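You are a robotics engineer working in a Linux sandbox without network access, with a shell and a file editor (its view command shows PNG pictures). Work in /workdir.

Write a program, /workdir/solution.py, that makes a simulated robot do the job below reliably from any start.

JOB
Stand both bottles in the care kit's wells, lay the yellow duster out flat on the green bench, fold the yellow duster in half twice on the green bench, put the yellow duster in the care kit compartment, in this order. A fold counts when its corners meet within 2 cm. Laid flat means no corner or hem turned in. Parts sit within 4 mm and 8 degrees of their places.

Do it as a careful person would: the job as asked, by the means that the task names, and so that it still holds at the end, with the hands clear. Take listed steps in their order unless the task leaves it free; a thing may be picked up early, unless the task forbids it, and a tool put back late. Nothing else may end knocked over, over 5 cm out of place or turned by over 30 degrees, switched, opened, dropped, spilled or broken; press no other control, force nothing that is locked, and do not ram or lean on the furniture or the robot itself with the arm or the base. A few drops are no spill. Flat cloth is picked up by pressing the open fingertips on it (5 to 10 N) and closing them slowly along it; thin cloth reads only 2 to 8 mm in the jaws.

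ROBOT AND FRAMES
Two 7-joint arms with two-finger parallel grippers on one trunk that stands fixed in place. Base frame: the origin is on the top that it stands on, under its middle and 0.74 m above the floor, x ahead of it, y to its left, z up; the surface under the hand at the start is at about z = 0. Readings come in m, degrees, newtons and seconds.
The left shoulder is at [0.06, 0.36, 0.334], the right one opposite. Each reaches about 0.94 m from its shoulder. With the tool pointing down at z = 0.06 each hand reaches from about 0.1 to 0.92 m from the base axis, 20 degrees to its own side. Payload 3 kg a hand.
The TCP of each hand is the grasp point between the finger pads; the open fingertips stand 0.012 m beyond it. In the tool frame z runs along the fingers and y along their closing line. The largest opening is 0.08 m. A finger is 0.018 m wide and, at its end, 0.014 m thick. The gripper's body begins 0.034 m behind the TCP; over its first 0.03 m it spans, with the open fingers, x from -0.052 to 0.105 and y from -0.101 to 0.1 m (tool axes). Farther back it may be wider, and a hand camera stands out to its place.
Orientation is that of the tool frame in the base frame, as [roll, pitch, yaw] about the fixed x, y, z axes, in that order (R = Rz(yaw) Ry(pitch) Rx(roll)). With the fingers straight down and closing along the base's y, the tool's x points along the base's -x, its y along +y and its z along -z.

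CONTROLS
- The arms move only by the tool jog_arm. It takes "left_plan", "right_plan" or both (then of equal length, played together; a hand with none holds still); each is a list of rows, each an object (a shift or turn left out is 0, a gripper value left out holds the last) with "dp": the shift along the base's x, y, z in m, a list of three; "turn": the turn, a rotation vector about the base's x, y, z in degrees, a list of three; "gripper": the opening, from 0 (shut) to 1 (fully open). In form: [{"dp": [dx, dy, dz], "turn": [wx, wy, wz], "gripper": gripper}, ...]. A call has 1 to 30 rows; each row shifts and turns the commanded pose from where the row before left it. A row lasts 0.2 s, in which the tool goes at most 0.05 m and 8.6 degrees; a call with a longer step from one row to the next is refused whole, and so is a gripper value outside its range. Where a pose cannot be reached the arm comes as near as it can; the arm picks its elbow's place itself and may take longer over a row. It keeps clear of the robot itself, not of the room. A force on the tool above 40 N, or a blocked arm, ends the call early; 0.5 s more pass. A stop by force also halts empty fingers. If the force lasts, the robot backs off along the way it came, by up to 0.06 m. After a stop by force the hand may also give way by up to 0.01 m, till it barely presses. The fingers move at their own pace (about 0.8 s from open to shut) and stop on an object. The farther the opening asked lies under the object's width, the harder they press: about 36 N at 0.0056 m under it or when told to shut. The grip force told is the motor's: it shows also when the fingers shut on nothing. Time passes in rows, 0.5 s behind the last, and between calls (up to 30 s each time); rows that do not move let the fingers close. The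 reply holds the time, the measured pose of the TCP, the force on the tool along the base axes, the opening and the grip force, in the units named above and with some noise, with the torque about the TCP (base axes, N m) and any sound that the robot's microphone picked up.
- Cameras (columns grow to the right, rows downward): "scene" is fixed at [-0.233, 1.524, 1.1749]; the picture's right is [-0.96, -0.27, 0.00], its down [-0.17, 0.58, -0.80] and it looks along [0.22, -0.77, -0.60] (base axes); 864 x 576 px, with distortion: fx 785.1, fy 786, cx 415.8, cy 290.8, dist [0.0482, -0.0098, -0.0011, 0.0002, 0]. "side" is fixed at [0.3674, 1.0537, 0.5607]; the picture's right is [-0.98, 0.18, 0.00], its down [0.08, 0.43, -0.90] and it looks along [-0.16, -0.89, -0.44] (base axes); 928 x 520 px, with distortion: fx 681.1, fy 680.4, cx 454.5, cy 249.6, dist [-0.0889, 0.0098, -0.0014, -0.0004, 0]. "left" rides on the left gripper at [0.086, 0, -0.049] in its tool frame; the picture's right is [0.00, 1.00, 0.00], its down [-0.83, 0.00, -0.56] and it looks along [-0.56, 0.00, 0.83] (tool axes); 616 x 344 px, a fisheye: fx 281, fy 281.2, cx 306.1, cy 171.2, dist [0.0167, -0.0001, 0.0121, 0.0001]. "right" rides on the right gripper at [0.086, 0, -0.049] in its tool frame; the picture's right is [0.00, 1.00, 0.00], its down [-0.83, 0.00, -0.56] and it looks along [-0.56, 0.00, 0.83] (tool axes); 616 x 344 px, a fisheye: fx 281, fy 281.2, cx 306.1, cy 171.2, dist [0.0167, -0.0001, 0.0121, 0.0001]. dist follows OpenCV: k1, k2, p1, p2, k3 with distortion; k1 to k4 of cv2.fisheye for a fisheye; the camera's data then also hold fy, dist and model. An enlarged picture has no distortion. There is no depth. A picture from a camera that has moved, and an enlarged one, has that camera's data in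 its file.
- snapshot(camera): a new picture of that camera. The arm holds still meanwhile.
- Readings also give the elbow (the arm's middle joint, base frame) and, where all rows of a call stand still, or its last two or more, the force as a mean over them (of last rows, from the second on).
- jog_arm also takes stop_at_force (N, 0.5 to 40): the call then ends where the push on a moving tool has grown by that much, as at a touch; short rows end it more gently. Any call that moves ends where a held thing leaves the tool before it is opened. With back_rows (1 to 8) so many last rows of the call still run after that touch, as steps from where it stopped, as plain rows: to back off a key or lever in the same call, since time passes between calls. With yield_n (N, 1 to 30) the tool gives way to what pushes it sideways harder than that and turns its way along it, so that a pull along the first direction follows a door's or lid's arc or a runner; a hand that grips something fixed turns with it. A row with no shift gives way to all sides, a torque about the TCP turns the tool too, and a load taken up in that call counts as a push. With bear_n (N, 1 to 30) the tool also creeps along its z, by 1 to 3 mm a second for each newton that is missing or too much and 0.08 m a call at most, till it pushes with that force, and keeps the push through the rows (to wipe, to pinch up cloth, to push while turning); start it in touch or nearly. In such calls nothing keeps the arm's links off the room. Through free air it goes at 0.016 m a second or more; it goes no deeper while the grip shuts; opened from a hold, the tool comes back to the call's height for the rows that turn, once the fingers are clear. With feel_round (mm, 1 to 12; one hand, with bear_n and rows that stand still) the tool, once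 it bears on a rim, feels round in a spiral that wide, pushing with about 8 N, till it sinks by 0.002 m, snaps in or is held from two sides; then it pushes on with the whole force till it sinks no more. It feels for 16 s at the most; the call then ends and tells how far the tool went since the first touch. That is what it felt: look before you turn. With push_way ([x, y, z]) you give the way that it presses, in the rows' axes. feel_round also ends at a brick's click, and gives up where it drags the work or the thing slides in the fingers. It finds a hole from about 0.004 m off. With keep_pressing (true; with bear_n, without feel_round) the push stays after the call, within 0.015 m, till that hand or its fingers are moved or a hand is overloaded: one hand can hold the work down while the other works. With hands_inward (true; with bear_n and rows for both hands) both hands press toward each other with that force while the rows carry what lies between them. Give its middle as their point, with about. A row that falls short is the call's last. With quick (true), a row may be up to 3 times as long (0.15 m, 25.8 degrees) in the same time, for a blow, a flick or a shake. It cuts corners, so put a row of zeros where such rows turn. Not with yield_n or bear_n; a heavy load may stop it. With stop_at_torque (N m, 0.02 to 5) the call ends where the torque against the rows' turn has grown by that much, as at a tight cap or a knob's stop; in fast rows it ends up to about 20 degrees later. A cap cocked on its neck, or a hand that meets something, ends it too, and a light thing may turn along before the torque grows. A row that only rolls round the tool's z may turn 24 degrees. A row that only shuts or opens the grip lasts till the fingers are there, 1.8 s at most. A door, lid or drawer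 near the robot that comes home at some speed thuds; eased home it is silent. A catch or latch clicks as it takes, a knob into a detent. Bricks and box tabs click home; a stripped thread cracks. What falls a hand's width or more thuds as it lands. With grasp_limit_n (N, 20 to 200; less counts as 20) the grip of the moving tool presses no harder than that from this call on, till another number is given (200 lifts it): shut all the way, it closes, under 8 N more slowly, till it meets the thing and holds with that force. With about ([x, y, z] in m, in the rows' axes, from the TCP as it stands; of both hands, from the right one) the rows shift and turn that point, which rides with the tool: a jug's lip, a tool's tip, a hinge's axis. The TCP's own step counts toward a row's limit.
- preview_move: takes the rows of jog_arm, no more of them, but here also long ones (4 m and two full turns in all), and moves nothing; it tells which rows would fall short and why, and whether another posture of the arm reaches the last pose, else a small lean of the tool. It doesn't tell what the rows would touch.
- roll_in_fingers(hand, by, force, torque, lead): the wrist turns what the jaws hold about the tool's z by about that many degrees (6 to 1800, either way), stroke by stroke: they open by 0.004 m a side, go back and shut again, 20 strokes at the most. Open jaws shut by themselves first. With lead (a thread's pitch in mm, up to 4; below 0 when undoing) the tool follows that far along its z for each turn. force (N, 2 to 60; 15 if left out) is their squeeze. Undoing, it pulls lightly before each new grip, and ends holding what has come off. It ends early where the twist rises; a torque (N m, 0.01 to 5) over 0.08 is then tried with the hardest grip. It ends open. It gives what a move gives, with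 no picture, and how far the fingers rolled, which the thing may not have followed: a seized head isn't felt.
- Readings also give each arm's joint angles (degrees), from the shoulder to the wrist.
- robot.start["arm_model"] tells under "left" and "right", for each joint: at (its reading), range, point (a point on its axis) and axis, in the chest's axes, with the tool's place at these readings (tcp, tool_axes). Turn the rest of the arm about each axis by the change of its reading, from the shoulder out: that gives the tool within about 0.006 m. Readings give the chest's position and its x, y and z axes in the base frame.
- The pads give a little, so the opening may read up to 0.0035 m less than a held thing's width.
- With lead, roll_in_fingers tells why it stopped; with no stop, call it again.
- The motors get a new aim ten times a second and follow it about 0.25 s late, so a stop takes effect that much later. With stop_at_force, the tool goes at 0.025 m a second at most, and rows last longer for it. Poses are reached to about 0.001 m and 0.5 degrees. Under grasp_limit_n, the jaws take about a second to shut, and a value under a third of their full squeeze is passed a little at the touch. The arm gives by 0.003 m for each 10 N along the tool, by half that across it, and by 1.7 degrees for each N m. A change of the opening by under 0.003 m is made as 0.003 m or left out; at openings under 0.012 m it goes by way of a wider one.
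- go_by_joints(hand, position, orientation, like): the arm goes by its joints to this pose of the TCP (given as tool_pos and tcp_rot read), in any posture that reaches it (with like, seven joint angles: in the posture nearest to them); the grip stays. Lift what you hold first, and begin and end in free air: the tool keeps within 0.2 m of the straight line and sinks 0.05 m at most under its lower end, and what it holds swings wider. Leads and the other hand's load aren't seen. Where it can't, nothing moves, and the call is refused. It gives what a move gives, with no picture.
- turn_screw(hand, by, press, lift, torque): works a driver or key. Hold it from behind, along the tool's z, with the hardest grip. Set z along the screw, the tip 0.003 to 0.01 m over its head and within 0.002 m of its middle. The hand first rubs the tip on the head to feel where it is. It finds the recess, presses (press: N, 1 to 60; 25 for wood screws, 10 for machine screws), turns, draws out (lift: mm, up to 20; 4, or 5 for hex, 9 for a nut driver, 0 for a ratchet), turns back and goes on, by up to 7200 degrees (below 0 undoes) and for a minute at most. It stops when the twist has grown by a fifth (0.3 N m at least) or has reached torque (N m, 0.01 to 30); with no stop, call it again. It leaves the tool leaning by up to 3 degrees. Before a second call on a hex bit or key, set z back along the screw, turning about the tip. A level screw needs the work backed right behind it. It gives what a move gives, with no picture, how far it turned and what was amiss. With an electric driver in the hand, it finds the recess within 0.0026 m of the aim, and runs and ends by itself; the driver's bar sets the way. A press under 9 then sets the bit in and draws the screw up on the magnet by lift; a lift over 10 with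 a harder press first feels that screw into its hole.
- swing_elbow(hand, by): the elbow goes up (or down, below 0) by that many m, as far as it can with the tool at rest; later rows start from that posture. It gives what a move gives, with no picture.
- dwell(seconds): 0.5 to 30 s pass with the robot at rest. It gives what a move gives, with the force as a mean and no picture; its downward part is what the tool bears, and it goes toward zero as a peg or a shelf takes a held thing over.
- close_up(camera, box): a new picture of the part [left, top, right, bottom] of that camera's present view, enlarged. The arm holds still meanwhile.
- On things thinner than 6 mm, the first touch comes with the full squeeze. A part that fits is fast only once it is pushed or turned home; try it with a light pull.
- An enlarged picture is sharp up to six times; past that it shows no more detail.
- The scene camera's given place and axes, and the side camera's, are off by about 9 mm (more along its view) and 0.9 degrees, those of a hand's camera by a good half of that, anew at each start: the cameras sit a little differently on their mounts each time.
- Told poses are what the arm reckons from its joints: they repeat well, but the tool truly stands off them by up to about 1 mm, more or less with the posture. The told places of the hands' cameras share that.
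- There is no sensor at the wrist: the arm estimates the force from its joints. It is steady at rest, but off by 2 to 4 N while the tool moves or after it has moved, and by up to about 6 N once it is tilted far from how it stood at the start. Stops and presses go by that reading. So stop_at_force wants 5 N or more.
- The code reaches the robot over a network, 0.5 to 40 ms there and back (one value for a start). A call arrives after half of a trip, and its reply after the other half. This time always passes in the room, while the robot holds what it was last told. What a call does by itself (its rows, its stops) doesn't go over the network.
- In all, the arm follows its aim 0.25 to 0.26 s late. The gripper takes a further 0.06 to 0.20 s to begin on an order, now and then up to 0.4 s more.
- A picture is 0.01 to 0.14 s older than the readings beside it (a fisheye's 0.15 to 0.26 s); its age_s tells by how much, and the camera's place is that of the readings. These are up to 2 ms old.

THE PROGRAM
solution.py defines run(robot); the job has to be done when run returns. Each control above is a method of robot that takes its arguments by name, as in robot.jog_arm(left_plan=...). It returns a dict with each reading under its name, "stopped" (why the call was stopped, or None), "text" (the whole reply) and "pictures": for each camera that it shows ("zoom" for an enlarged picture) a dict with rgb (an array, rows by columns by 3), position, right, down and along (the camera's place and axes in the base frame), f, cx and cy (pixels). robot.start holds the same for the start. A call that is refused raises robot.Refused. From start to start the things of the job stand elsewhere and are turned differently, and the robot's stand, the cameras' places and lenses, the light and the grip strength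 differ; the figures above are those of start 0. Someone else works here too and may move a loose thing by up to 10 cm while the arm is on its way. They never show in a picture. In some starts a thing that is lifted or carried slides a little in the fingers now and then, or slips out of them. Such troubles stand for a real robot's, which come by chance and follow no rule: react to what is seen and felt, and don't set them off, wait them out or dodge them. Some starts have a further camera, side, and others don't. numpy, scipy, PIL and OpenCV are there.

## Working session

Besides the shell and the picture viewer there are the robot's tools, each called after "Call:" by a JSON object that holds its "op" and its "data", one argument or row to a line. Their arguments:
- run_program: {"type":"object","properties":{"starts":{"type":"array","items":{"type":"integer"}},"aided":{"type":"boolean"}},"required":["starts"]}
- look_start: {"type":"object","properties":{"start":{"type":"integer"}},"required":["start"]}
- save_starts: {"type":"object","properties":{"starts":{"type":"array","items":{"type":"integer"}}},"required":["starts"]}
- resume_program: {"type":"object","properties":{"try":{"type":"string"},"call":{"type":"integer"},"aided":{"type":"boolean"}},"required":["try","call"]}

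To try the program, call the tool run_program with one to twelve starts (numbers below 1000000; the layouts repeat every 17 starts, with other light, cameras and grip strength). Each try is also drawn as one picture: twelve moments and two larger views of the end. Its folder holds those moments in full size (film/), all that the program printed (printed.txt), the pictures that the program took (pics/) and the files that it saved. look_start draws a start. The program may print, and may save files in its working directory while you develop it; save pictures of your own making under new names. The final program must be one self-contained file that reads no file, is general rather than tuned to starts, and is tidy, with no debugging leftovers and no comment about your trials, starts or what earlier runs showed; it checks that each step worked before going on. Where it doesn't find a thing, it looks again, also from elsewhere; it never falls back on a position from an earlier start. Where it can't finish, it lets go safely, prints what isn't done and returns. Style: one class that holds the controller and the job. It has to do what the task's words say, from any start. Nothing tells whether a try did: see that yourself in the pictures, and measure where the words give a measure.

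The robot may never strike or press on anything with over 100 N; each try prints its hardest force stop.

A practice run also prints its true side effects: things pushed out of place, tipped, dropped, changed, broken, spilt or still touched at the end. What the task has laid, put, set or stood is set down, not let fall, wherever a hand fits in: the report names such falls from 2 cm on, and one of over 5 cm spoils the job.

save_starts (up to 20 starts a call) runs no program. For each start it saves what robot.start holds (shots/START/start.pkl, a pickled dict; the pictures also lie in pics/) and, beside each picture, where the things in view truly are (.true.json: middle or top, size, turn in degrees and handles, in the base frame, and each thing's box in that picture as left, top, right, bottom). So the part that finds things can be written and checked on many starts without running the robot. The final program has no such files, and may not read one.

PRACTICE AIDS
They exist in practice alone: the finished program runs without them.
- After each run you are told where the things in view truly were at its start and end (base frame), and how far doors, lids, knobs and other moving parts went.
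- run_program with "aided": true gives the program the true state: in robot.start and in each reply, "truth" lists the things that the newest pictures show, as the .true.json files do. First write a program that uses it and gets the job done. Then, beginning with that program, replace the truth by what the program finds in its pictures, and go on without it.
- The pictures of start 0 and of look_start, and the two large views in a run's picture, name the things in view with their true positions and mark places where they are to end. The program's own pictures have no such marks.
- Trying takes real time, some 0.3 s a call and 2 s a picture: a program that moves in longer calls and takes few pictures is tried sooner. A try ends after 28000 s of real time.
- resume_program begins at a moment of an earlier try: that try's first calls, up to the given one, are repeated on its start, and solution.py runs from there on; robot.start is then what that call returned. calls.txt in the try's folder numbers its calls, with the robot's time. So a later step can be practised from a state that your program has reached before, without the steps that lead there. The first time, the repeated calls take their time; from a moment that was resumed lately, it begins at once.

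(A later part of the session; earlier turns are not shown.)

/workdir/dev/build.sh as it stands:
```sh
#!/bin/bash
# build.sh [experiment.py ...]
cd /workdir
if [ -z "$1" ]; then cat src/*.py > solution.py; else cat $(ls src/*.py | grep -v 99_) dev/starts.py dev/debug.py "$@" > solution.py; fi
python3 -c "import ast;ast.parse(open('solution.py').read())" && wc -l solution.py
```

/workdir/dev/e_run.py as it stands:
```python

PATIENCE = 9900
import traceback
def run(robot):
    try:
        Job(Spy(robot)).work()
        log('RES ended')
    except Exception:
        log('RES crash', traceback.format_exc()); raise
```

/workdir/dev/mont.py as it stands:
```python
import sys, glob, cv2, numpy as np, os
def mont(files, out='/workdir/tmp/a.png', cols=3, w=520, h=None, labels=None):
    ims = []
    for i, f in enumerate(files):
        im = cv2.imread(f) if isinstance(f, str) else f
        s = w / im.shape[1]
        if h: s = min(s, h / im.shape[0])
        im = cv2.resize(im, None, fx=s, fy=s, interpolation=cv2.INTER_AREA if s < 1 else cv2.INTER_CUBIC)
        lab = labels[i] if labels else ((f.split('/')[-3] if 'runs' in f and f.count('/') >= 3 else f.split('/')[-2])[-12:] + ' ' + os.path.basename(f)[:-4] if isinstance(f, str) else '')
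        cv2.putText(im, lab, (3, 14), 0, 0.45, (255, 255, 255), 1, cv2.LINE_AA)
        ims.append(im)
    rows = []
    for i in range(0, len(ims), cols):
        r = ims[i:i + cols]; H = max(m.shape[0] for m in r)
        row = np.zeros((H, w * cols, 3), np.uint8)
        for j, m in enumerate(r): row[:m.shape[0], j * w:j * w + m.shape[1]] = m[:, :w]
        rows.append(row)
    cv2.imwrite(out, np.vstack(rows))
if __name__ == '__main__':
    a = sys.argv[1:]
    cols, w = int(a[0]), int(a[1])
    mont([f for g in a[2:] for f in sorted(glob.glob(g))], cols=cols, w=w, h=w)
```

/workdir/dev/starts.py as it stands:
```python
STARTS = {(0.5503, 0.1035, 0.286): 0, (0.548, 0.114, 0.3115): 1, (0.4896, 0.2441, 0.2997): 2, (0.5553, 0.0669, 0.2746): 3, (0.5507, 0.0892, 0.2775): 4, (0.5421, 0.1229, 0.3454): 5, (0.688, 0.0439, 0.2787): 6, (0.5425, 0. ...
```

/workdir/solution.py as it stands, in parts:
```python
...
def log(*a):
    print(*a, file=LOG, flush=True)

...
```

```bash
cd /workdir; sed -i 's/PATIENCE = 9900/PATIENCE = 10100/' dev/e_run.py; dev/build.sh dev/e_run.py; cp -r src src_v11; tail -12 solution.py
```

```text
2119 solution.py
    kind = 'F1' if duster['size'][1] > 0.25 else 'F2'
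    pickle.dump(dict(view=keep, truth=self.robot.truth.get('yellow duster'), point=point, frame=duster['frame'], bench=self.bench_colour), open(f'c{self.count:02d}_{kind}{tag}{self.closes}.pkl', 'wb'))
Job.note_close = note_close

PATIENCE = 10100
import traceback
def run(robot):
    try:
        Job(Spy(robot)).work()
        log('RES ended')
    except Exception:
        log('RES crash', traceback.format_exc()); raise
```

Call:
{"op": "run_program", "data": {
  "starts": [510,511,512,514,515,517,518,519,521,523,525,526],
  "aided": false
}}

```text
start 510: the program ran to its end; ended at 1852 s after 1034 calls; force stops 19, the hardest at 40 N; side effects: none; picture: runs/094_start510/film.png
truly, at the start (base frame, m): wooden care kit middle [0.361, -0.444, 0.015], turned 8.0 degrees; white polish bottle middle [0.601, -0.467, 0.057], turned -153.0 degrees; yellow oil bottle middle [0.651, -0.308, 0.049], turned -116.0 degrees; yellow duster middle [0.328, 0.271, 0.024], its own corners [[0.287, 0.256, 0.001], [0.364, 0.195, 0.001], [0.307, 0.247, 0.004], [0.271, 0.355, 0.001]], 15% lying open; green bench top [0.338, -0.09, 0.0], turned 90.0 degrees; care kit compartment top [0.33, -0.448, 0.005], turned 8.0 degrees; hand brush middle [0.67, -0.11, 0.039], turned -86.0 degrees; small enamel tin middle [0.675, 0.3, 0.036], turned -120.0 degrees; wood stain tin middle [0.66, 0.41, 0.059], turned -80.0 degrees
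truly, at the end (base frame, m): wooden care kit middle [0.362, -0.444, 0.015], turned 8.0 degrees; white polish bottle middle [0.455, -0.384, 0.062], turned -137.0 degrees; yellow oil bottle middle [0.467, -0.477, 0.054], turned -117.0 degrees; yellow duster middle [0.334, -0.454, 0.012], its own corners [[0.38, -0.354, 0.006], [0.387, -0.359, 0.006], [0.384, -0.368, 0.009], [0.371, -0.377, 0.022]], 24% lying open; green bench top [0.338, -0.09, 0.0], turned 90.0 degrees; care kit compartment top [0.33, -0.448, 0.005], turned 8.0 degrees; wood stain tin middle [0.66, 0.41, 0.059], turned -80.0 degrees; small enamel tin middle [0.675, 0.3, 0.036], turned -120.0 degrees; hand brush middle [0.67, -0.11, 0.039], turned -86.0 degrees
stopped: the duster is put away, but its corners lie 30 mm apart
not done: lay the duster flat, fold it twice and put it in the compartment; see that the bottles still stand in their wells

start 511: the program ran to its end; ended at 3830 s after 2218 calls; force stops 29, the hardest at 40 N; side effects: none; picture: runs/094_start511/film.png
truly, at the start (base frame, m): wooden care kit middle [0.455, -0.476, 0.015], turned 3.0 degrees; white polish bottle middle [0.46, -0.298, 0.057], turned -137.0 degrees; yellow oil bottle middle [0.542, -0.187, 0.049], turned -143.0 degrees; yellow duster middle [0.311, 0.356, 0.019], its own corners [[0.287, 0.375, 0.001], [0.287, 0.273, 0.001], [0.266, 0.365, 0.001], [0.305, 0.461, 0.001]], 18% lying open; green bench top [0.287, -0.04, 0.0], turned 90.0 degrees; care kit compartment top [0.423, -0.477, 0.005], turned 3.0 degrees; hand brush middle [0.62, -0.06, 0.039], turned -86.0 degrees; small enamel tin middle [0.625, 0.35, 0.036], turned -120.0 degrees; wood stain tin middle [0.61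, 0.46, 0.059], turned -80.0 degrees
truly, at the end (base frame, m): wooden care kit middle [0.456, -0.476, 0.015], turned 2.0 degrees; white polish bottle middle [0.555, -0.424, 0.062], turned -136.0 degrees; yellow oil bottle middle [0.559, -0.52, 0.054], turned -143.0 degrees; yellow duster middle [0.417, -0.477, 0.012], its own corners [[0.486, -0.392, 0.006], [0.478, -0.399, 0.014], [0.485, -0.4, 0.008], [0.516, -0.435, 0.006]], 25% lying open; green bench top [0.287, -0.04, 0.0], turned 90.0 degrees; care kit compartment top [0.424, -0.477, 0.005], turned 2.0 degrees; wood stain tin middle [0.61, 0.46, 0.059], turned -80.0 degrees; small enamel tin middle [0.625, 0.35, 0.036], turned -120.0 degrees; hand brush middle [0.62, -0.06, 0.039], turned -86.0 degrees
stopped: the duster is put away, but its corners lie 56 mm apart
not done: lay the duster flat, fold it twice and put it in the compartment; see that the bottles still stand in their wells

start 512: the program ran to its end; ended at 2303 s after 1349 calls; force stops 35, the hardest at 40 N; side effects: none; picture: runs/094_start512/film.png
truly, at the start (base frame, m): wooden care kit middle [0.326, -0.388, 0.015], turned 113.0 degrees; white polish bottle middle [0.528, -0.301, 0.057], turned -106.0 degrees; yellow oil bottle middle [0.499, -0.165, 0.049], turned -116.0 degrees; yellow duster middle [0.368, 0.409, 0.023], its own corners [[0.315, 0.41, 0.003], [0.338, 0.305, 0.001], [0.35, 0.443, 0.028], [0.392, 0.513, 0.02]], 18% lying open; green bench top [0.337, 0.01, 0.0], turned 90.0 degrees; care kit compartment top [0.338, -0.418, 0.005], turned 113.0 degrees; small enamel tin middle [0.675, 0.4, 0.036], turned -120.0 degrees; wood stain tin middle [0.66, 0.51, 0.059], turned -80.0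 degrees; hand brush middle [0.67, -0.01, 0.039], turned -86.0 degrees
truly, at the end (base frame, m): wooden care kit middle [0.326, -0.388, 0.015], turned 113.0 degrees; white polish bottle middle [0.242, -0.315, 0.062], turned -146.0 degrees; yellow oil bottle middle [0.331, -0.278, 0.054], turned -116.0 degrees; yellow duster middle [0.327, -0.419, 0.012], its own corners [[0.372, -0.322, 0.008], [0.374, -0.338, 0.019], [0.388, -0.334, 0.008], [0.384, -0.336, 0.007]], 23% lying open; green bench top [0.337, 0.01, 0.0], turned 90.0 degrees; care kit compartment top [0.338, -0.418, 0.005], turned 113.0 degrees; small enamel tin middle [0.675, 0.4, 0.036], turned -120.0 degrees; wood stain tin middle [0.66, 0.51, 0.059], turned -80.0 degrees; hand brush middle [0.67, -0.01, 0.039], turned -86.0 degrees
stopped: the duster is put away, but its corners lie 24 mm apart
not done: lay the duster flat, fold it twice and put it in the compartment; see that the bottles still stand in their wells

start 514: the program ran to its end; ended at 3726 s after 2190 calls; force stops 26, the hardest at 40 N; side effects: none; picture: runs/094_start514/film.png
truly, at the start (base frame, m): wooden care kit middle [0.275, -0.436, 0.015], turned 83.0 degrees; white polish bottle middle [0.466, -0.336, 0.057], turned 36.0 degrees; yellow oil bottle middle [0.59, -0.296, 0.049], turned 164.0 degrees; yellow duster middle [0.403, 0.187, 0.025], its own corners [[0.355, 0.204, 0.003], [0.372, 0.127, 0.001], [0.359, 0.203, 0.041], [0.405, 0.287, 0.004]], 17% lying open; green bench top [0.338, -0.09, 0.0], turned 90.0 degrees; care kit compartment top [0.272, -0.468, 0.005], turned 83.0 degrees; small enamel tin middle [0.675, 0.3, 0.036], turned -120.0 degrees; wood stain tin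 middle [0.66, 0.41, 0.059], turned -80.0 degrees; hand brush middle [0.67, -0.11, 0.039], turned -86.0 degrees
truly, at the end (base frame, m): wooden care kit middle [0.274, -0.437, 0.015], turned 83.0 degrees; white polish bottle middle [0.238, -0.332, 0.062], turned 45.0 degrees; yellow oil bottle middle [0.333, -0.343, 0.054], turned -167.0 degrees; yellow duster middle [0.267, -0.462, 0.013], its own corners [[0.363, -0.409, 0.008], [0.362, -0.431, 0.006], [0.312, -0.385, 0.008], [0.347, -0.397, 0.006]], 25% lying open; green bench top [0.338, -0.09, 0.0], turned 90.0 degrees; care kit compartment top [0.27, -0.469, 0.005], turned 83.0 degrees; wood stain tin middle [0.66, 0.41, 0.059], turned -80.0 degrees; small enamel tin middle [0.675, 0.3, 0.036], turned -120.0 degrees; hand brush middle [0.67, -0.11, 0.039], turned -86.0 degrees
stopped: the duster is put away, but its corners lie 70 mm apart
not done: lay the duster flat, fold it twice and put it in the compartment; see that the bottles still stand in their wells

start 515: the program ran to its end; ended at 2357 s after 1324 calls; force stops 17, the hardest at 40 N; side effects: none; picture: runs/094_start515/film.png
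truly, at the start (base frame, m): wooden care kit middle [0.269, -0.376, 0.015], turned -98.0 degrees; white polish bottle middle [0.496, -0.243, 0.057], turned -149.0 degrees; yellow oil bottle middle [0.595, -0.47, 0.049], turned 140.0 degrees; yellow duster middle [0.328, 0.195, 0.022], its own corners [[0.286, 0.183, 0.001], [0.349, 0.121, 0.001], [0.288, 0.165, 0.001], [0.268, 0.29, 0.007]], 15% lying open; green bench top [0.338, -0.09, 0.0], turned 90.0 degrees; care kit compartment top [0.274, -0.344, 0.005], turned -98.0 degrees; small enamel tin middle [0.675, 0.3, 0.036], turned -120.0 degrees; hand brush middle [0.67, -0.11, 0.039], turned -86.0 degrees; wood stain tin middle [0.66, 0.41, 0.059], turned -80.0 degrees
truly, at the end (base frame, m): wooden care kit middle [0.276, -0.381, 0.015], turned -98.0 degrees; white polish bottle middle [0.309, -0.487, 0.062], turned -149.0 degrees; yellow oil bottle middle [0.215, -0.473, 0.054], turned 61.0 degrees; yellow duster middle [0.282, -0.363, 0.012], its own corners [[0.21, -0.282, 0.006], [0.223, -0.276, 0.007], [0.229, -0.271, 0.01], [0.229, -0.285, 0.011]], 23% lying open; green bench top [0.338, -0.09, 0.0], turned 90.0 degrees; care kit compartment top [0.28, -0.349, 0.005], turned -98.0 degrees; wood stain tin middle [0.66, 0.41, 0.059], turned -80.0 degrees; small enamel tin middle [0.675, 0.3, 0.036], turned -120.0 degrees; hand brush middle [0.67, -0.11, 0.039], turned -86.0 degrees
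stopped: the duster is put away, but its corners lie 22 mm apart
not done: lay the duster flat, fold it twice and put it in the compartment; see that the bottles still stand in their wells

start 517: the program ran to its end; ended at 3905 s after 2099 calls; force stops 15, the hardest at 40 N; side effects: none; picture: runs/094_start517/film.png
truly, at the start (base frame, m): wooden care kit middle [0.307, -0.325, 0.015], turned -65.0 degrees; white polish bottle middle [0.577, -0.214, 0.057], turned -163.0 degrees; yellow oil bottle middle [0.573, -0.353, 0.049], turned 171.0 degrees; yellow duster middle [0.334, 0.277, 0.019], its own corners [[0.307, 0.281, 0.001], [0.352, 0.204, 0.001], [0.302, 0.259, 0.003], [0.288, 0.374, 0.008]], 16% lying open; green bench top [0.337, 0.01, 0.0], turned 90.0 degrees; care kit compartment top [0.294, -0.296, 0.005], turned -65.0 degrees; small enamel tin middle [0.675, 0.4, 0.036], turned -120.0 degrees; hand brush middle [0.67, -0.01, 0.039], turned -86.0 degrees; wood stain tin middle [0.66, 0.51, 0.059], turned -80.0 degrees
truly, at the end (base frame, m): wooden care kit middle [0.307, -0.325, 0.015], turned -67.0 degrees; white polish bottle middle [0.391, -0.397, 0.062], turned -164.0 degrees; yellow oil bottle middle [0.302, -0.435, 0.054], turned -149.0 degrees; yellow duster middle [0.399, 0.061, 0.002], its own corners [[0.534, 0.225, 0.001], [0.559, -0.083, 0.01], [0.254, -0.098, 0.001], [0.286, 0.21, 0.001]], 89% lying open; green bench top [0.337, 0.01, 0.0], turned 90.0 degrees; care kit compartment top [0.294, -0.295, 0.005], turned -67.0 degrees; small enamel tin middle [0.675, 0.4, 0.036], turned -120.0 degrees; wood stain tin middle [0.66, 0.51, 0.059], turned -80.0 degrees; hand brush middle [0.67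, -0.01, 0.039], turned -86.0 degrees
beginning anew: the duster does not lie flat
stopped: the duster is not folded and put away
not done: lay the duster flat, fold it twice and put it in the compartment; see that the bottles still stand in their wells

start 518: the program ran to its end; ended at 4123 s after 2361 calls; force stops 24, the hardest at 41 N; side effects: none; picture: runs/094_start518/film.png
truly, at the start (base frame, m): wooden care kit middle [0.303, -0.425, 0.015], turned 30.0 degrees; white polish bottle middle [0.646, -0.447, 0.057], turned -132.0 degrees; yellow oil bottle middle [0.576, -0.248, 0.049], turned 68.0 degrees; yellow duster middle [0.407, 0.247, 0.021], its own corners [[0.348, 0.268, 0.004], [0.374, 0.178, 0.001], [0.377, 0.252, 0.054], [0.409, 0.375, 0.013]], 18% lying open; green bench top [0.338, -0.09, 0.0], turned 90.0 degrees; care kit compartment top [0.275, -0.441, 0.005], turned 30.0 degrees; hand brush middle [0.67, -0.11, 0.039], turned -86.0 degrees; small enamel tin middle [0.675, 0.3, 0.036], turned -120.0 degrees; wood stain tin middle [0.66, 0.41, 0.059], turned -80.0 degrees
truly, at the end (base frame, m): wooden care kit middle [0.325, -0.464, 0.015], turned 24.0 degrees; white polish bottle middle [0.397, -0.379, 0.062], turned 35.0 degrees; yellow oil bottle middle [0.435, -0.467, 0.054], turned 63.0 degrees; yellow duster middle [0.317, 0.051, 0.01], its own corners [[0.431, 0.076, 0.003], [0.253, -0.117, 0.006], [0.424, 0.044, 0.001], [0.32, 0.192, 0.004]], 34% lying open; green bench top [0.338, -0.09, 0.0], turned 90.0 degrees; care kit compartment top [0.296, -0.477, 0.005], turned 24.0 degrees; wood stain tin middle [0.66, 0.41, 0.059], turned -80.0 degrees; small enamel tin middle [0.675,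 0.3, 0.036], turned -120.0 degrees; hand brush middle [0.67, -0.11, 0.039], turned -86.0 degrees
beginning anew: the duster does not lie flat
stopped: the duster is not folded and put away
not done: lay the duster flat, fold it twice and put it in the compartment; see that the bottles still stand in their wells

start 519: the program ran to its end; ended at 3406 s after 1985 calls; force stops 29, the hardest at 40 N; side effects: none; picture: runs/094_start519/film.png
truly, at the start (base frame, m): wooden care kit middle [0.295, -0.39, 0.015], turned -106.0 degrees; white polish bottle middle [0.41, -0.125, 0.057], turned 71.0 degrees; yellow oil bottle middle [0.55, -0.256, 0.049], turned 116.0 degrees; yellow duster middle [0.292, 0.353, 0.021], its own corners [[0.257, 0.333, 0.001], [0.293, 0.251, 0.001], [0.253, 0.311, 0.001], [0.323, 0.461, 0.001]], 18% lying open; green bench top [0.338, 0.01, 0.0], turned 90.0 degrees; care kit compartment top [0.304, -0.359, 0.005], turned -106.0 degrees; small enamel tin middle [0.675, 0.4, 0.036], turned -120.0 degrees; hand brush middle [0.67, -0.01, 0.039], turned -86.0 degrees; wood stain tin middle [0.66, 0.51, 0.059], turned -80.0 degrees
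truly, at the end (base frame, m): wooden care kit middle [0.293, -0.404, 0.015], turned -106.0 degrees; white polish bottle middle [0.313, -0.513, 0.062], turned 72.0 degrees; yellow oil bottle middle [0.22, -0.486, 0.054], turned 67.0 degrees; yellow duster middle [0.296, -0.387, 0.011], its own corners [[0.236, -0.296, 0.007], [0.281, -0.281, 0.006], [0.258, -0.291, 0.006], [0.265, -0.296, 0.019]], 26% lying open; green bench top [0.338, 0.01, 0.0], turned 90.0 degrees; care kit compartment top [0.302, -0.373, 0.005], turned -106.0 degrees; small enamel tin middle [0.675, 0.4, 0.036], turned -120.0 degrees; wood stain tin middle [0.66, 0.51, 0.059], turned -80.0 degrees; hand brush middle [0.67, -0.01, 0.039], turned -86.0 degrees
stopped: the duster is put away, but its corners lie 50 mm apart
not done: lay the duster flat, fold it twice and put it in the compartment; see that the bottles still stand in their wells

start 521: the program ran to its end; ended at 3944 s after 2294 calls; force stops 33, the hardest at 49 N; side effects: none; picture: runs/094_start521/film.png
truly, at the start (base frame, m): wooden care kit middle [0.335, -0.44, 0.015], turned 150.0 degrees; white polish bottle middle [0.419, -0.225, 0.057], turned -113.0 degrees; yellow oil bottle middle [0.553, -0.401, 0.049], turned 34.0 degrees; yellow duster middle [0.374, 0.257, 0.019], its own corners [[0.324, 0.234, 0.001], [0.4, 0.189, 0.001], [0.341, 0.219, 0.003], [0.35, 0.347, 0.001]], 17% lying open; green bench top [0.288, -0.04, 0.0], turned 90.0 degrees; care kit compartment top [0.363, -0.456, 0.005], turned 150.0 degrees; small enamel tin middle [0.625, 0.35, 0.036], turned -120.0 degrees; hand brush middle [0.62, -0.06, 0.039], turned -86.0 degrees; wood stain tin middle [0.61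, 0.46, 0.059], turned -80.0 degrees
truly, at the end (base frame, m): wooden care kit middle [0.335, -0.44, 0.015], turned 150.0 degrees; white polish bottle middle [0.225, -0.431, 0.062], turned -143.0 degrees; yellow oil bottle middle [0.272, -0.349, 0.054], turned -26.0 degrees; yellow duster middle [0.279, 0.03, 0.011], its own corners [[0.227, -0.145, 0.004], [0.307, 0.111, 0.001], [0.301, 0.069, 0.001], [0.394, 0.024, 0.012]], 34% lying open; green bench top [0.288, -0.04, 0.0], turned 90.0 degrees; care kit compartment top [0.362, -0.456, 0.005], turned 150.0 degrees; wood stain tin middle [0.61, 0.46, 0.059], turned -80.0 degrees; small enamel tin middle [0.625, 0.35, 0.036], turned -120.0 degrees; hand brush middle [0.62, -0.06, 0.039], turned -86.0 degrees
beginning anew: the duster does not lie flat
stopped: the duster is not folded and put away
not done: lay the duster flat, fold it twice and put it in the compartment; see that the bottles still stand in their wells

start 523: the program ran to its end; ended at 3794 s after 2137 calls; force stops 21, the hardest at 40 N; side effects: none; picture: runs/094_start523/film.png
truly, at the start (base frame, m): wooden care kit middle [0.302, -0.543, 0.015], turned -167.0 degrees; white polish bottle middle [0.425, -0.246, 0.057], turned 151.0 degrees; yellow oil bottle middle [0.258, -0.317, 0.049], turned -66.0 degrees; yellow duster middle [0.426, 0.201, 0.023], its own corners [[0.376, 0.192, 0.001], [0.466, 0.11, 0.001], [0.397, 0.157, 0.022], [0.382, 0.324, 0.001]], 18% lying open; green bench top [0.338, -0.09, 0.0], turned 90.0 degrees; care kit compartment top [0.333, -0.536, 0.005], turned -167.0 degrees; hand brush middle [0.67, -0.11, 0.039], turned -86.0 degrees; small enamel tin middle [0.675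, 0.3, 0.036], turned -120.0 degrees; wood stain tin middle [0.66, 0.41, 0.059], turned -80.0 degrees
truly, at the end (base frame, m): wooden care kit middle [0.3, -0.551, 0.015], turned -166.0 degrees; white polish bottle middle [0.214, -0.621, 0.062], turned 152.0 degrees; yellow oil bottle middle [0.192, -0.53, 0.054], turned -64.0 degrees; yellow duster middle [0.315, -0.546, 0.012], its own corners [[0.397, -0.617, 0.009], [0.404, -0.595, 0.016], [0.425, -0.574, 0.01], [0.384, -0.62, 0.006]], 27% lying open; green bench top [0.338, -0.09, 0.0], turned 90.0 degrees; care kit compartment top [0.331, -0.543, 0.005], turned -166.0 degrees; wood stain tin middle [0.66, 0.41, 0.059], turned -80.0 degrees; small enamel tin middle [0.675, 0.3, 0.036], turned -120.0 degrees; hand brush middle [0.67, -0.11, 0.039], turned -86.0 degrees
stopped: the duster is put away, but its corners lie 63 mm apart
not done: lay the duster flat, fold it twice and put it in the compartment; see that the bottles still stand in their wells

start 525: the program ran to its end; ended at 3854 s after 2200 calls; force stops 50, the hardest at 40 N; side effects: none; picture: runs/094_start525/film.png
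truly, at the start (base frame, m): wooden care kit middle [0.435, -0.181, 0.015], turned -95.0 degrees; white polish bottle middle [0.501, -0.388, 0.057], turned -178.0 degrees; yellow oil bottle middle [0.265, -0.373, 0.049], turned -103.0 degrees; yellow duster middle [0.431, 0.346, 0.022], its own corners [[0.403, 0.313, 0.001], [0.473, 0.253, 0.001], [0.405, 0.3, 0.001], [0.42, 0.479, 0.001]], 19% lying open; green bench top [0.337, 0.01, 0.0], turned 90.0 degrees; care kit compartment top [0.437, -0.149, 0.005], turned -95.0 degrees; hand brush middle [0.67, -0.01, 0.039], turned -86.0 degrees; small enamel tin middle [0.675, 0.4, 0.036], turned -120.0 degrees; wood stain tin middle [0.66, 0.51, 0.059], turned -80.0 degrees
truly, at the end (base frame, m): wooden care kit middle [0.443, -0.252, 0.015], turned -98.0 degrees; white polish bottle middle [0.476, -0.356, 0.062], turned 178.0 degrees; yellow oil bottle middle [0.381, -0.343, 0.054], turned -106.0 degrees; yellow duster middle [0.389, 0.031, 0.011], its own corners [[0.416, 0.146, 0.001], [0.326, -0.001, 0.001], [0.35, 0.055, 0.031], [0.398, 0.055, 0.021]], 24% lying open; green bench top [0.337, 0.01, 0.0], turned 90.0 degrees; care kit compartment top [0.447, -0.22, 0.005], turned -98.0 degrees; small enamel tin middle [0.675, 0.4, 0.036], turned -120.0 degrees; wood stain tin middle [0.66, 0.51, 0.059], turned -80.0 degrees; hand brush middle [0.67, -0.01, 0.039], turned -86.0 degrees
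beginning anew: the duster does not lie flat
stopped: the duster is not folded and put away
not done: lay the duster flat, fold it twice and put it in the compartment; see that the bottles still stand in their wells

start 526: the program ran to its end; ended at 1810 s after 942 calls; force stops 2, the hardest at 40 N; side effects: none; picture: runs/094_start526/film.png
truly, at the start (base frame, m): wooden care kit middle [0.282, -0.379, 0.015], turned 58.0 degrees; white polish bottle middle [0.628, -0.385, 0.057], turned -96.0 degrees; yellow oil bottle middle [0.525, -0.326, 0.049], turned -88.0 degrees; yellow duster middle [0.341, 0.317, 0.021], its own corners [[0.307, 0.291, 0.002], [0.353, 0.254, 0.001], [0.306, 0.282, 0.001], [0.326, 0.421, 0.001]], 16% lying open; green bench top [0.338, 0.01, 0.0], turned 90.0 degrees; care kit compartment top [0.265, -0.406, 0.005], turned 58.0 degrees; small enamel tin middle [0.675, 0.4, 0.036], turned -120.0 degrees; hand brush middle [0.67, -0.01, 0.039], turned -86.0 degrees; wood stain tin middle [0.66, 0.51, 0.059], turned -80.0 degrees
truly, at the end (base frame, m): wooden care kit middle [0.281, -0.379, 0.015], turned 58.0 degrees; white polish bottle middle [0.293, -0.268, 0.062], turned -115.0 degrees; yellow oil bottle middle [0.373, -0.319, 0.054], turned -88.0 degrees; yellow duster middle [0.265, -0.4, 0.013], its own corners [[0.368, -0.388, 0.012], [0.37, -0.384, 0.01], [0.371, -0.377, 0.006], [0.361, -0.383, 0.012]], 22% lying open; green bench top [0.338, 0.01, 0.0], turned 90.0 degrees; care kit compartment top [0.264, -0.406, 0.005], turned 58.0 degrees; small enamel tin middle [0.675, 0.4, 0.036], turned -120.0 degrees; wood stain tin middle [0.66, 0.51, 0.059], turned -80.0 degrees; hand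 brush middle [0.67, -0.01, 0.039], turned -86.0 degrees
```

```bash
cd /workdir; python3 dev/final.py solution.py; cat > tmp/sum.py <<'E'
import re,glob,collections
for f in sorted(glob.glob('/workdir/runs/094_start*/log.txt')):
    out=[];cnt=collections.Counter()
    for l in open(f,errors='ignore'):
        m=re.match(r'RES note (\d+) (\w+) \S+ (\S+).*rt (\d+)',l)
        if m:
            if m[2] in('F1','F2'): out.append(('\n   %s n%s@%s [%s]'%(m[2],m[1],m[4],' '.join(f'{k}{v}' for k,v in cnt.items()))) if m[2]=='F1' else '| F2 n%s'%m[1]); cnt.clear()
            elif m[2] in('IN','WAY'): out.append(m[2])
            elif m[2] in('hang','hem','tips','tug','wipe'): cnt[m[2]]+=1
        m=re.match(r'RES (strip|packet) \[(.*?)\] (\S+)',l)
        if m: out.append('(%s f%s)'%(' '.join(str(round(float(x)*1000)) for x in m[2].split()),m[3][2:4]))
        m=re.match(r'RES tips (\S+) (\S+) (\S+)',l)
        if m: out.append('t%s:%s/%s'%(m[1],round(float(m[2])),round(float(m[3]))))
        m=re.match(r'RES gap (\S+)',l)
        if m and m[1]!='None': out.append('GAP%d'%(float(m[1])*1000))
        if l.startswith(('RES trouble','RES crash')): out.append(l[4:60].strip())
    print(f[-11:-8],' '.join(out),dict(cnt))
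E
python3 tmp/sum.py
```

```text
unused in plan_landing {'cost'}
1999 lines; over 120: 54 max 132
510 
   F1 n25@2979 [hang6 hem12 wipe4 tips1] (163 320 f95) t1:0/5 t2:6/6 | F2 n27 (164 194 f86) 
   F1 n32@3672 [hem1 tug1] (163 325 f92) 
   F1 n44@4846 [hang1 hem3 tug3 wipe2] (161 320 f97) t2:1/5 t1:0/6 | F2 n46 (158 164 f93) t3:15/11 WAY WAY IN IN t3:9/25 GAP30 {}
511 
   F1 n28@2533 [hang8 hem9 tips1 tug7 wipe1] (88 322 f75) 
   F1 n37@3448 [hem4 tug3] (162 323 f96) t1:0/4 t1:5/5 | F2 n39 (156 165 f94) t3:21/10 
   F1 n53@5313 [hem6 hang3 tips1 tug1] (161 322 f95) t1:0/5 t1:0/6 | F2 n55 (164 166 f92) t2:19/9 
   F1 n65@6486 [hang1 hem3 tug3 wipe1] (163 321 f95) t1:0/4 t1:0/4 | F2 n67 (166 181 f87) 
   F1 n105@9479 [hem13 hang2 tips1 wipe15 tug4] (162 318 f97) t2:4/5 t1:0/4 | F2 n107 (173 174 f82) WAY WAY IN IN t2:53/10 GAP56 {}
512 
   F1 n29@2443 [hang2 hem11 wipe7 tug7] (161 324 f96) t2:1/4 t2:9/5 | F2 n31 (165 168 f93) t3:33/13 
   F1 n58@5345 [hem10 hang3 tug5 wipe6] (162 323 f96) t1:0/5 t2:7/5 | F2 n60 (162 166 f93) t3:13/9 WAY WAY IN IN t2:21/15 GAP23 {}
514 
   F1 n35@2567 [hang1 hem12 wipe12 tug8] (162 321 f96) t1:0/5 t2:7/4 | F2 n37 (162 162 f94) t4:20/6 
   F1 n65@4673 [hang2 hem6 tips1 tug10 wipe6] (161 323 f94) t2:11/7 t1:0/4 | F2 n67 (164 168 f94) t2:36/7 
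   F1 n116@8885 [hang2 hem17 wipe15 tug12] (162 318 f96) t1:0/4 t2:5/5 | F2 n118 (167 171 f89) WAY WAY IN IN t4:70/18 GAP69 {}
515 
   F1 n7@613 [hang1 tips1 hem1 tug2] (161 324 f94) t2:12/7 t1:0/4 | F2 n9 (173 173 f88) 
   F1 n45@3894 [tug3 wipe13 hem15 hang2] (161 325 f94) t2:1/4 t2:14/7 | F2 n47 (170 175 f89) 
   F1 n55@4840 [hem2 tug3] (160 329 f96) t2:25/19 
   F1 n65@5580 [wipe2 hem2 tug3] (162 323 f96) t1:0/5 t2:10/6 | F2 n67 (155 162 f95) t4:17/12 WAY WAY IN IN t3:21/6 GAP22 {}
517 
   F1 n8@822 [hang2 hem3 tug1] (161 325 f96) t2:20/12 
   F1 n24@2302 [hem7 hang2 tips1 wipe1 tug2] (161 323 f95) t1:0/5 t2:8/6 | F2 n26 (163 164 f92) t3:22/9 
   F1 n55@4600 [hang8 hem8 tips1 tug5 wipe4] (161 321 f97) t2:2/4 t2:9/6 | F2 n57 (179 185 f82) 
   F1 n78@6713 [hang6 tips4 hem3 wipe3 tug2] (162 322 f96) t2:2/5 t2:6/5 | F2 n80 (165 174 f87) 
   F1 n89@7756 [hem2 wipe1 tug3] (162 322 f96) t1:0/5 t2:6/5 | F2 n91 (165 171 f88) 
   F1 n107@9365 [hang3 tips1 hem3 wipe1 tug5] (162 323 f95) t1:0/6 t2:6/6 | F2 n109 (169 176 f85) WAY WAY IN trouble the duster does not lie flat {'hang': 3, 'tips': 1, 'hem': 1}
518 
   F1 n9@820 [hang1 tips1 hem2 wipe1 tug2] (162 323 f97) t1:0/4 t2:9/5 | F2 n11 (163 171 f91) t2:28/14 
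   F1 n25@2341 [hem5 wipe2 tug4] (162 324 f96) t1:0/4 t2:4/4 | F2 n27 (163 177 f89) 
   F1 n67@5992 [hang2 hem17 tips1 wipe14 tug3] (163 320 f93) 
   F1 n91@7788 [hang2 tips1 hem6 wipe6 tug5] (164 323 f94) t2:17/6 t1:0/4 | F2 n93 (164 304 f93) 
   F1 n99@8598 [hem2 wipe1] (164 321 f95) t1:0/5 t1:0/4 | F2 n101 (164 321 f95) WAY 
   F1 n112@9319 [hem4 tug3 wipe1] (161 325 f97) t2:10/8 t2:10/8 | F2 n114 (158 183 f86) WAY WAY IN trouble the duster does not lie flat {'hang': 3, 'tips': 1, 'hem': 1}
519 
   F1 n14@1522 [hang4 hem5 tips1 tug2] (161 320 f97) t1:0/5 t2:5/4 | F2 n16 (171 171 f90) 
   F1 n98@8573 [hem38 wipe28 tug10 hang3] (162 322 f95) t1:0/5 t2:1/4 | F2 n100 (166 172 f88) WAY WAY IN IN t3:48/16 GAP49 {}
521 
   F1 n11@1018 [hang1 hem4 tug4] (161 323 f96) t1:0/5 t2:8/5 | F2 n13 (162 165 f90) 
   F1 n31@2767 [hang2 hem7 tips1 tug3 wipe3] (105 320 f67) 
   F1 n41@3528 [hem5 wipe2 tug1] (162 323 f96) t1:0/4 t1:0/4 | F2 n43 (159 172 f91) t4:29/18 
   F1 n89@7331 [hang6 tips1 hem16 wipe12 tug9] (164 320 f96) t1:0/5 t2:4/5 | F2 n91 (152 170 f90) trouble the duster does not lie flat {'hang': 7, 'hem': 11, 'tips': 1, 'wipe': 1, 'tug': 2}
523 
   F1 n20@1869 [hang6 tips1 hem6 tug4 wipe1] (162 321 f97) t2:1/4 t1:0/5 | F2 n22 (164 167 f91) 
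   F1 n69@5588 [hem20 wipe18 tug5 hang1] (163 321 f95) t2:2/12 t2:3/5 | F2 n71 (164 321 f95) 
   F1 n109@9505 [hem11 hang11 tips5 wipe5 tug3] (160 321 f95) t2:15/7 t2:5/4 | F2 n111 (174 176 f86) WAY WAY IN IN t4:63/14 GAP62 {}
525 
   F1 n11@857 [hang3 tips1 hem2 wipe1 tug2] (161 321 f96) t1:0/5 t1:0/4 | F2 n13 (175 184 f79) 
   F1 n23@1877 [hang1 hem4 wipe1 tug2] (162 319 f96) t2:1/5 t2:6/5 | F2 n25 (172 184 f85) 
   F1 n42@3727 [hem5 hang2 wipe2 tug5] (160 322 f96) t2:2/7 t2:7/5 | F2 n44 (174 180 f85) 
   F1 n107@8755 [hang5 hem22 wipe25 tug7] (160 322 f96) t2:6/5 t2:11/6 | F2 n109 (162 169 f89) WAY WAY IN 
   F1 n122@9780 [hang2 tips1 hem1 tug2] (162 323 f95) t2:2/4 t2:9/6 | F2 n124 (179 199 f78) WAY trouble the duster does not lie flat {'hang': 1}
526 
   F1 n8@927 [hang2 hem3 tug1] (161 322 f96) t1:0/5 t2:8/6 | F2 n10 (165 165 f9) 
   F1 n20@2034 [hang2 hem3 tug2] (160 323 f95) t1:0/5 t1:0/4 | F2 n22 (163 166 f92) t3:23/10 
   F1 n28@2779 [hem1 wipe1 tug1] (161 323 f96) t1:0/5 t2:8/4 | F2 n30 (167 177 f88) 
   F1 n40@4226 [hem4 tug3] (160 324 f95) t2:10/7 t1:0/5 | F2 n42 (160 160 f92) t2:12/7 WAY WAY IN IN t2:12/12 GAP14 {}
```

```bash
cd /workdir; cat > tmp/fl.py <<'E'
import re,sys
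for sid,a,b in ((519,30,72),(525,60,92)):
    last=''
    for l in open(f'/workdir/runs/094_start{sid}/log.txt',errors='ignore'):
        m=re.match(r'flat\? (\S+) \[(.*?)\] (\S+) \[(.*?)\] (\S+)',l)
        if m: last='L%.2f s%d w%.1f m%s r%.2f'%(float(m[1]),1000*min(map(float,m[2].split())),1000*float(m[3]),[round(1000*float(x)) for x in m[4].split()],float(m[5]))
        m=re.match(r'RES note (\d+) (\w+) \S+ (\S+).*rt (\d+)',l)
        if m and a<=int(m[1])<=b: print(sid,m[1],m[2],m[3],last)
E
python3 tmp/fl.py; python3 dev/mont.py 8 200 'runs/094_start519/n[3-6]?.jpg' >/dev/null
```

```text
519 30 wipe 0.96 L1.24 s301 w10.1 m[3, 11, 4, 2] r0.29
519 31 tug 1.0 L1.28 s312 w7.6 m[4, 11, 4, 2] r0.11
519 32 hem 1.002 L1.32 s314 w7.7 m[2, 11, 3, 2] r0.15
519 33 wipe 0.983 L1.36 s302 w8.8 m[2, 2, 12, 4] r0.27
519 34 tug 0.998 L1.40 s314 w8.1 m[1, 2, 11, 4] r0.19
519 35 hem 1.004 L1.44 s315 w7.8 m[2, 2, 12, 4] r0.16
519 36 wipe 0.858 L1.48 s267 w14.5 m[7, 0, 13, 4] r0.55
519 37 hem 0.882 L1.48 s268 w15.8 m[7, 2, 11, 4] r0.38
519 38 wipe 0.872 L1.48 s272 w29.1 m[13, 3, 12, 4] r0.49
519 39 wipe 0.827 L1.48 s258 w14.5 m[3, 2, 12, 2] r0.41
519 40 hem 0.828 L1.48 s259 w15.1 m[2, 3, 12, 3] r0.42
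519 41 tug 0.85 L1.48 s269 w15.4 m[2, 1, 3, 1] r0.21
519 42 tug 0.839 L1.48 s271 w15.5 m[2, 1, 3, 3] r0.19
519 43 hem 0.857 L1.48 s279 w13.1 m[1, 5, 3, 1] r0.19
519 44 wipe 0.801 L1.48 s245 w10.5 m[2, 2, 12, 3] r0.28
519 45 hem 0.8 L1.48 s238 w13.6 m[4, 2, 12, 3] r0.27
519 46 hang 0.365 L1.48 s129 w22.2 m[3, 26, 9, 1] r0.56
519 47 hem 0.332 L1.48 s95 w40.0 m[14, 1, 26, 26] r0.65
519 48 hem 0.528 L1.48 s203 w73.2 m[90, 2, 3, 13] r0.57
519 49 wipe 0.925 L1.48 s280 w17.4 m[5, 1, 11, 4] r0.23
519 50 tug 0.929 L1.48 s284 w17.9 m[7, 2, 10, 4] r0.17
519 51 hem 0.994 L1.48 s313 w14.2 m[3, 6, 1, 20] r0.45
519 52 wipe 0.995 L1.50 s314 w9.0 m[1, 13, 5, 3] r0.52
519 53 hem 0.995 L1.50 s313 w9.6 m[1, 14, 4, 3] r0.40
519 54 wipe 0.989 L1.50 s311 w9.3 m[2, 14, 3, 3] r0.41
519 55 hem 0.996 L1.50 s311 w8.0 m[2, 12, 3, 2] r0.15
519 56 wipe 0.948 L1.50 s303 w18.1 m[13, 6, 2, 2] r0.35
519 57 hem 0.957 L1.50 s304 w17.2 m[13, 6, 3, 2] r0.37
519 58 wipe 0.989 L1.50 s311 w9.5 m[0, 2, 14, 2] r0.41
519 59 hem 0.994 L1.50 s313 w8.5 m[1, 2, 12, 2] r0.28
519 60 wipe 0.892 L1.50 s274 w11.7 m[1, 1, 13, 1] r0.45
519 61 hem 0.905 L1.50 s273 w12.0 m[1, 3, 11, 2] r0.40
519 62 wipe 0.962 L1.50 s302 w9.5 m[1, 5, 14, 2] r0.27
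519 63 hem 0.961 L1.50 s301 w8.4 m[1, 5, 12, 2] r0.16
519 64 wipe 0.997 L1.50 s314 w9.2 m[2, 3, 13, 2] r0.18
519 65 hem 0.997 L1.50 s314 w8.4 m[1, 2, 13, 2] r0.19
519 66 wipe 1.001 L1.50 s314 w8.9 m[1, 2, 2, 13] r0.20
519 67 hem 0.998 L1.50 s312 w8.5 m[1, 2, 3, 12] r0.09
519 68 wipe 1.003 L1.50 s315 w8.9 m[2, 2, 4, 13] r0.17
519 69 hem 1.0 L1.50 s313 w8.8 m[1, 4, 12, 1] r0.19
519 70 wipe 1.008 L1.50 s316 w9.1 m[1, 1, 5, 13] r0.17
519 71 hem 1.003 L1.50 s313 w9.1 m[1, 3, 13, 1] r0.17
519 72 wipe 1.009 L1.50 s315 w9.4 m[1, 3, 13, 1] r0.18
525 60 tug 0.915 L1.00 s300 w18.4 m[1, 6, 2, 7] r0.38
525 61 wipe 0.939 L1.00 s307 w20.7 m[2, 7, 2, 10] r0.40
525 62 hem 0.963 L1.00 s310 w13.9 m[2, 6, 2, 11] r0.43
525 63 wipe 0.923 L1.04 s279 w9.9 m[14, 1, 0, 1] r0.32
525 64 hem 0.939 L1.04 s283 w8.5 m[13, 0, 1, 2] r0.37
525 65 tug 0.894 L1.04 s278 w2.1 m[1, 1, 3, 2] r0.03
525 66 tug 0.902 L1.04 s283 w2.1 m[1, 1, 2, 2] r0.03
525 67 hem 0.898 L1.04 s282 w2.8 m[1, 0, 2, 2] r0.03
525 68 wipe 0.966 L1.04 s306 w10.7 m[2, 4, 15, 2] r0.33
525 69 hem 0.969 L1.08 s303 w10.0 m[2, 2, 11, 2] r0.65
525 70 wipe 0.96 L1.12 s295 w13.8 m[13, 3, 12, 1] r0.45
525 71 wipe 0.963 L1.16 s295 w13.5 m[12, 3, 12, 1] r0.46
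525 72 hem 0.963 L1.20 s294 w13.2 m[12, 5, 11, 1] r0.46
525 73 wipe 0.942 L1.24 s290 w14.0 m[5, 11, 12, 3] r0.56
525 74 wipe 0.947 L1.28 s294 w11.9 m[5, 12, 10, 5] r0.62
525 75 wipe 0.952 L1.32 s304 w17.1 m[13, 1, 10, 5] r0.55
525 76 hem 0.98 L1.36 s310 w7.8 m[11, 1, 11, 4] r0.10
525 77 wipe 0.969 L1.40 s302 w8.4 m[12, 1, 11, 4] r0.20
525 78 wipe 0.972 L1.44 s302 w8.4 m[0, 1, 11, 4] r0.20
525 79 tug 0.977 L1.48 s307 w8.2 m[1, 2, 11, 4] r0.11
525 80 hem 0.99 L1.50 s309 w8.1 m[0, 1, 12, 4] r0.14
525 81 wipe 0.928 L1.50 s293 w12.2 m[12, 2, 13, 4] r0.53
525 82 wipe 0.924 L1.50 s293 w11.8 m[11, 2, 12, 4] r0.55
525 83 slide 0.947 L1.50 s296 w11.8 m[10, 2, 12, 3] r0.49
525 84 wipe 0.947 L1.50 s291 w9.5 m[4, 3, 12, 3] r0.26
525 85 hem 0.945 L1.50 s291 w10.3 m[3, 2, 12, 2] r0.29
525 86 wipe 0.961 L1.50 s295 w8.1 m[11, 3, 12, 4] r0.15
525 87 wipe 0.961 L1.50 s296 w8.8 m[11, 2, 11, 3] r0.15
525 88 hem 0.975 L1.50 s303 w11.5 m[10, 2, 11, 3] r0.32
525 89 wipe 0.932 L1.50 s275 w8.7 m[3, 2, 11, 3] r0.12
525 90 hem 0.931 L1.50 s277 w8.4 m[4, 2, 11, 3] r0.11
525 91 hem 0.804 L1.50 s255 w31.4 m[3, 24, 2, 11] r0.63
525 92 hem 0.762 L1.50 s237 w46.2 m[0, 46, 5, 10] r0.67
```

View /workdir/tmp/a.png

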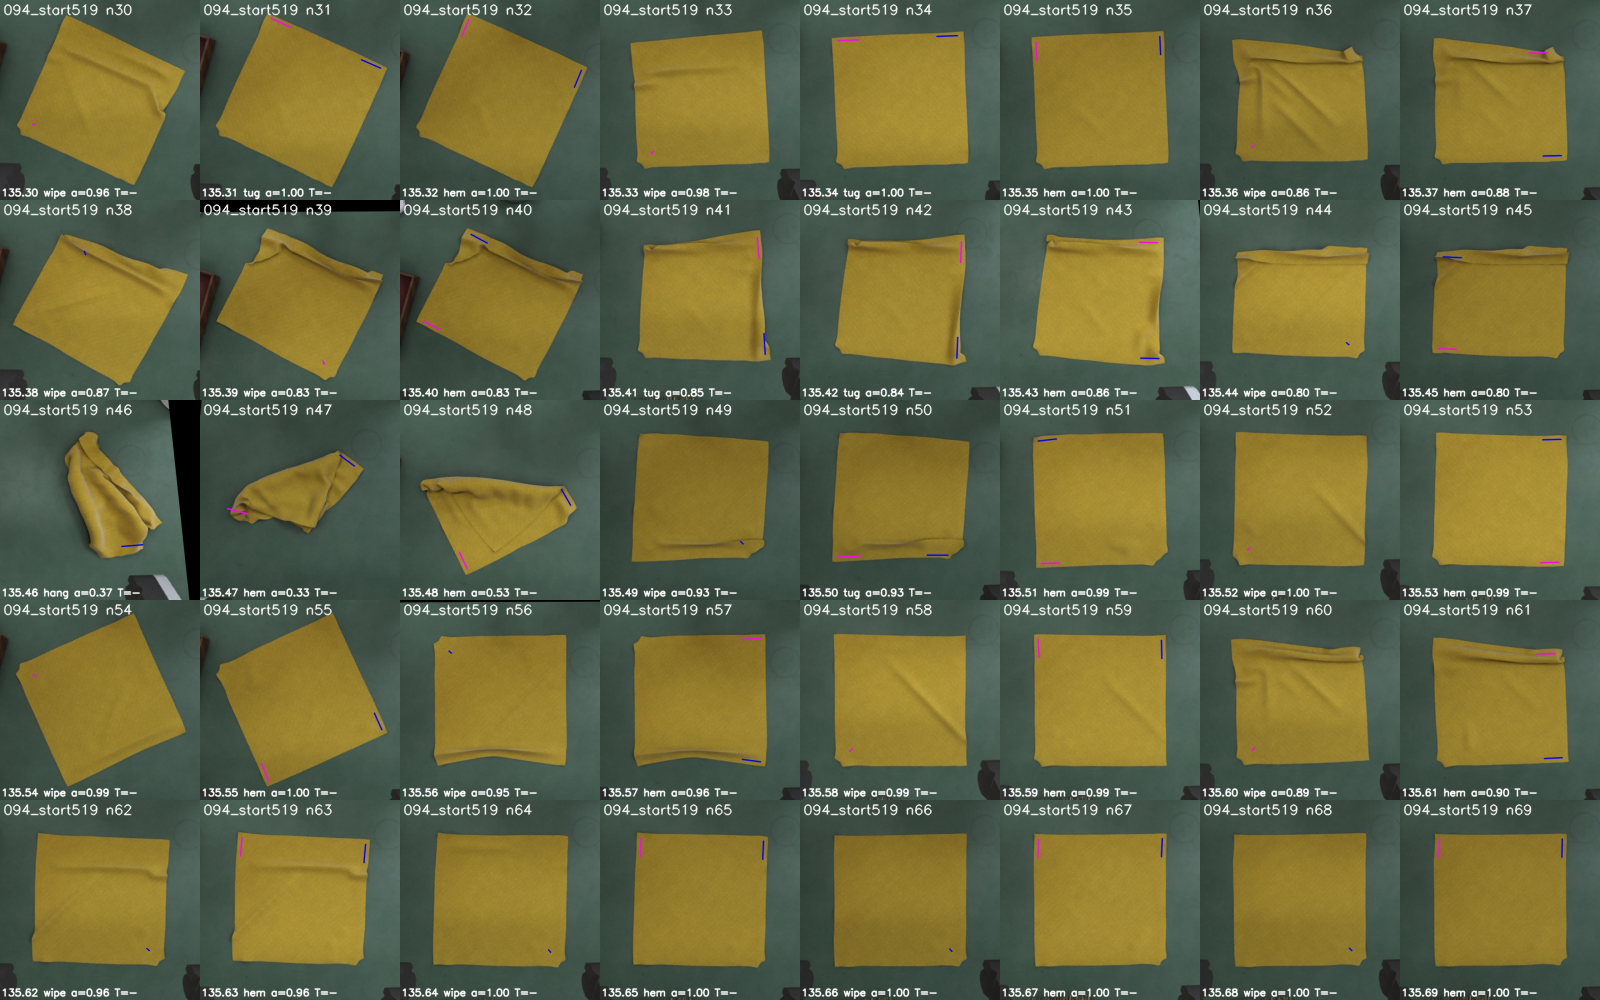

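```bash
cd /workdir; cat > tmp/ep.py <<'E'
import re,glob,os
files=[];tot=0;stuck=0
for f in sorted(glob.glob('/workdir/runs/09[04]_start*/log.txt')):
    S=[];last=None
    for l in open(f,errors='ignore'):
        m=re.match(r'flat\? (\S+) \[(.*?)\] (\S+) \[(.*?)\] (\S+)',l)
        if m: last=[1000*float(x) for x in m[4].split()]
        m=re.match(r'RES note (\d+) (\w+) \S+ (\S+).*rt (\d+)',l)
        if m and m[2] in('hang','hem','tips','tug','wipe','fold1') and last: S.append((int(m[1]),m[2],float(m[3]),last,int(m[4])))
    ep=[]
    for i,s in enumerate(S):
        t=s[2]>0.78 and any(9.4<x<16 for x in s[3])
        if t: ep.append(i)
        elif s[2]>0.9 and max(s[3])<9.4 and ep:
            if len(ep)>=5:
                e=ep[-1]; print(f[-20:-8],'len',len(ep),'sec',S[i][4]-S[ep[0]][4],'end:',' '.join('%d%s'%x[:2] for x in S[e:i+1]))
                files+=[f.replace('log.txt','n%02d.jpg'%S[k][0]) for k in (e,e+1)]
            ep=[]
    if len(ep)>=5: print(f[-20:-8],'len',len(ep),'unended')
open('/workdir/tmp/files.txt','w').write(' '.join(files))
E
python3 tmp/ep.py; python3 dev/mont.py 8 230 $(cat tmp/files.txt) >/dev/null
```

```text
090_start340 len 7 sec 518 end: 25wipe 26hem 27tug
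090_start342 len 6 sec 1223 end: 15hem 16hang 17hem 18hem 19hem 20hem 21hem 22wipe 23tug 24tug
090_start346 len 11 sec 666 end: 20wipe 21tug
090_start347 len 6 sec 269 end: 38wipe 39tug
090_start350 len 29 unended
090_start354 len 5 unended
094_start511 len 13 sec 934 end: 86hem 87tug
094_start511 len 16 sec 845 end: 103wipe 104fold1
094_start512 len 6 sec 428 end: 53wipe 54tug
094_start514 len 20 sec 1614 end: 30wipe 31tug
094_start514 len 14 sec 856 end: 60hem 61wipe
094_start514 len 18 sec 1749 end: 97wipe 98tug 99tug 100wipe
094_start514 len 8 sec 660 end: 108hem 109wipe 110tug 111tug 112wipe
094_start515 len 22 sec 2503 end: 43hem 44fold1
094_start518 len 13 sec 1554 end: 60hem 61wipe 62wipe 63hem 64hem 65hem 66fold1
094_start519 len 55 sec 5938 end: 80hem 81hang 82hem 83hem 84hem 85hang 86hem 87hem 88hem 89hem 90tug
094_start521 len 5 sec 288 end: 28wipe 29tug
094_start521 len 9 sec 561 end: 79hem 80tug
094_start523 len 16 sec 1360 end: 43wipe 44tug 45tug
094_start523 len 21 sec 1532 end: 67hem 68fold1
094_start523 len 5 sec 875 end: 104wipe 105tug
094_start525 len 25 sec 2233 end: 98hem 99wipe 100hem 101tug 102tug
```

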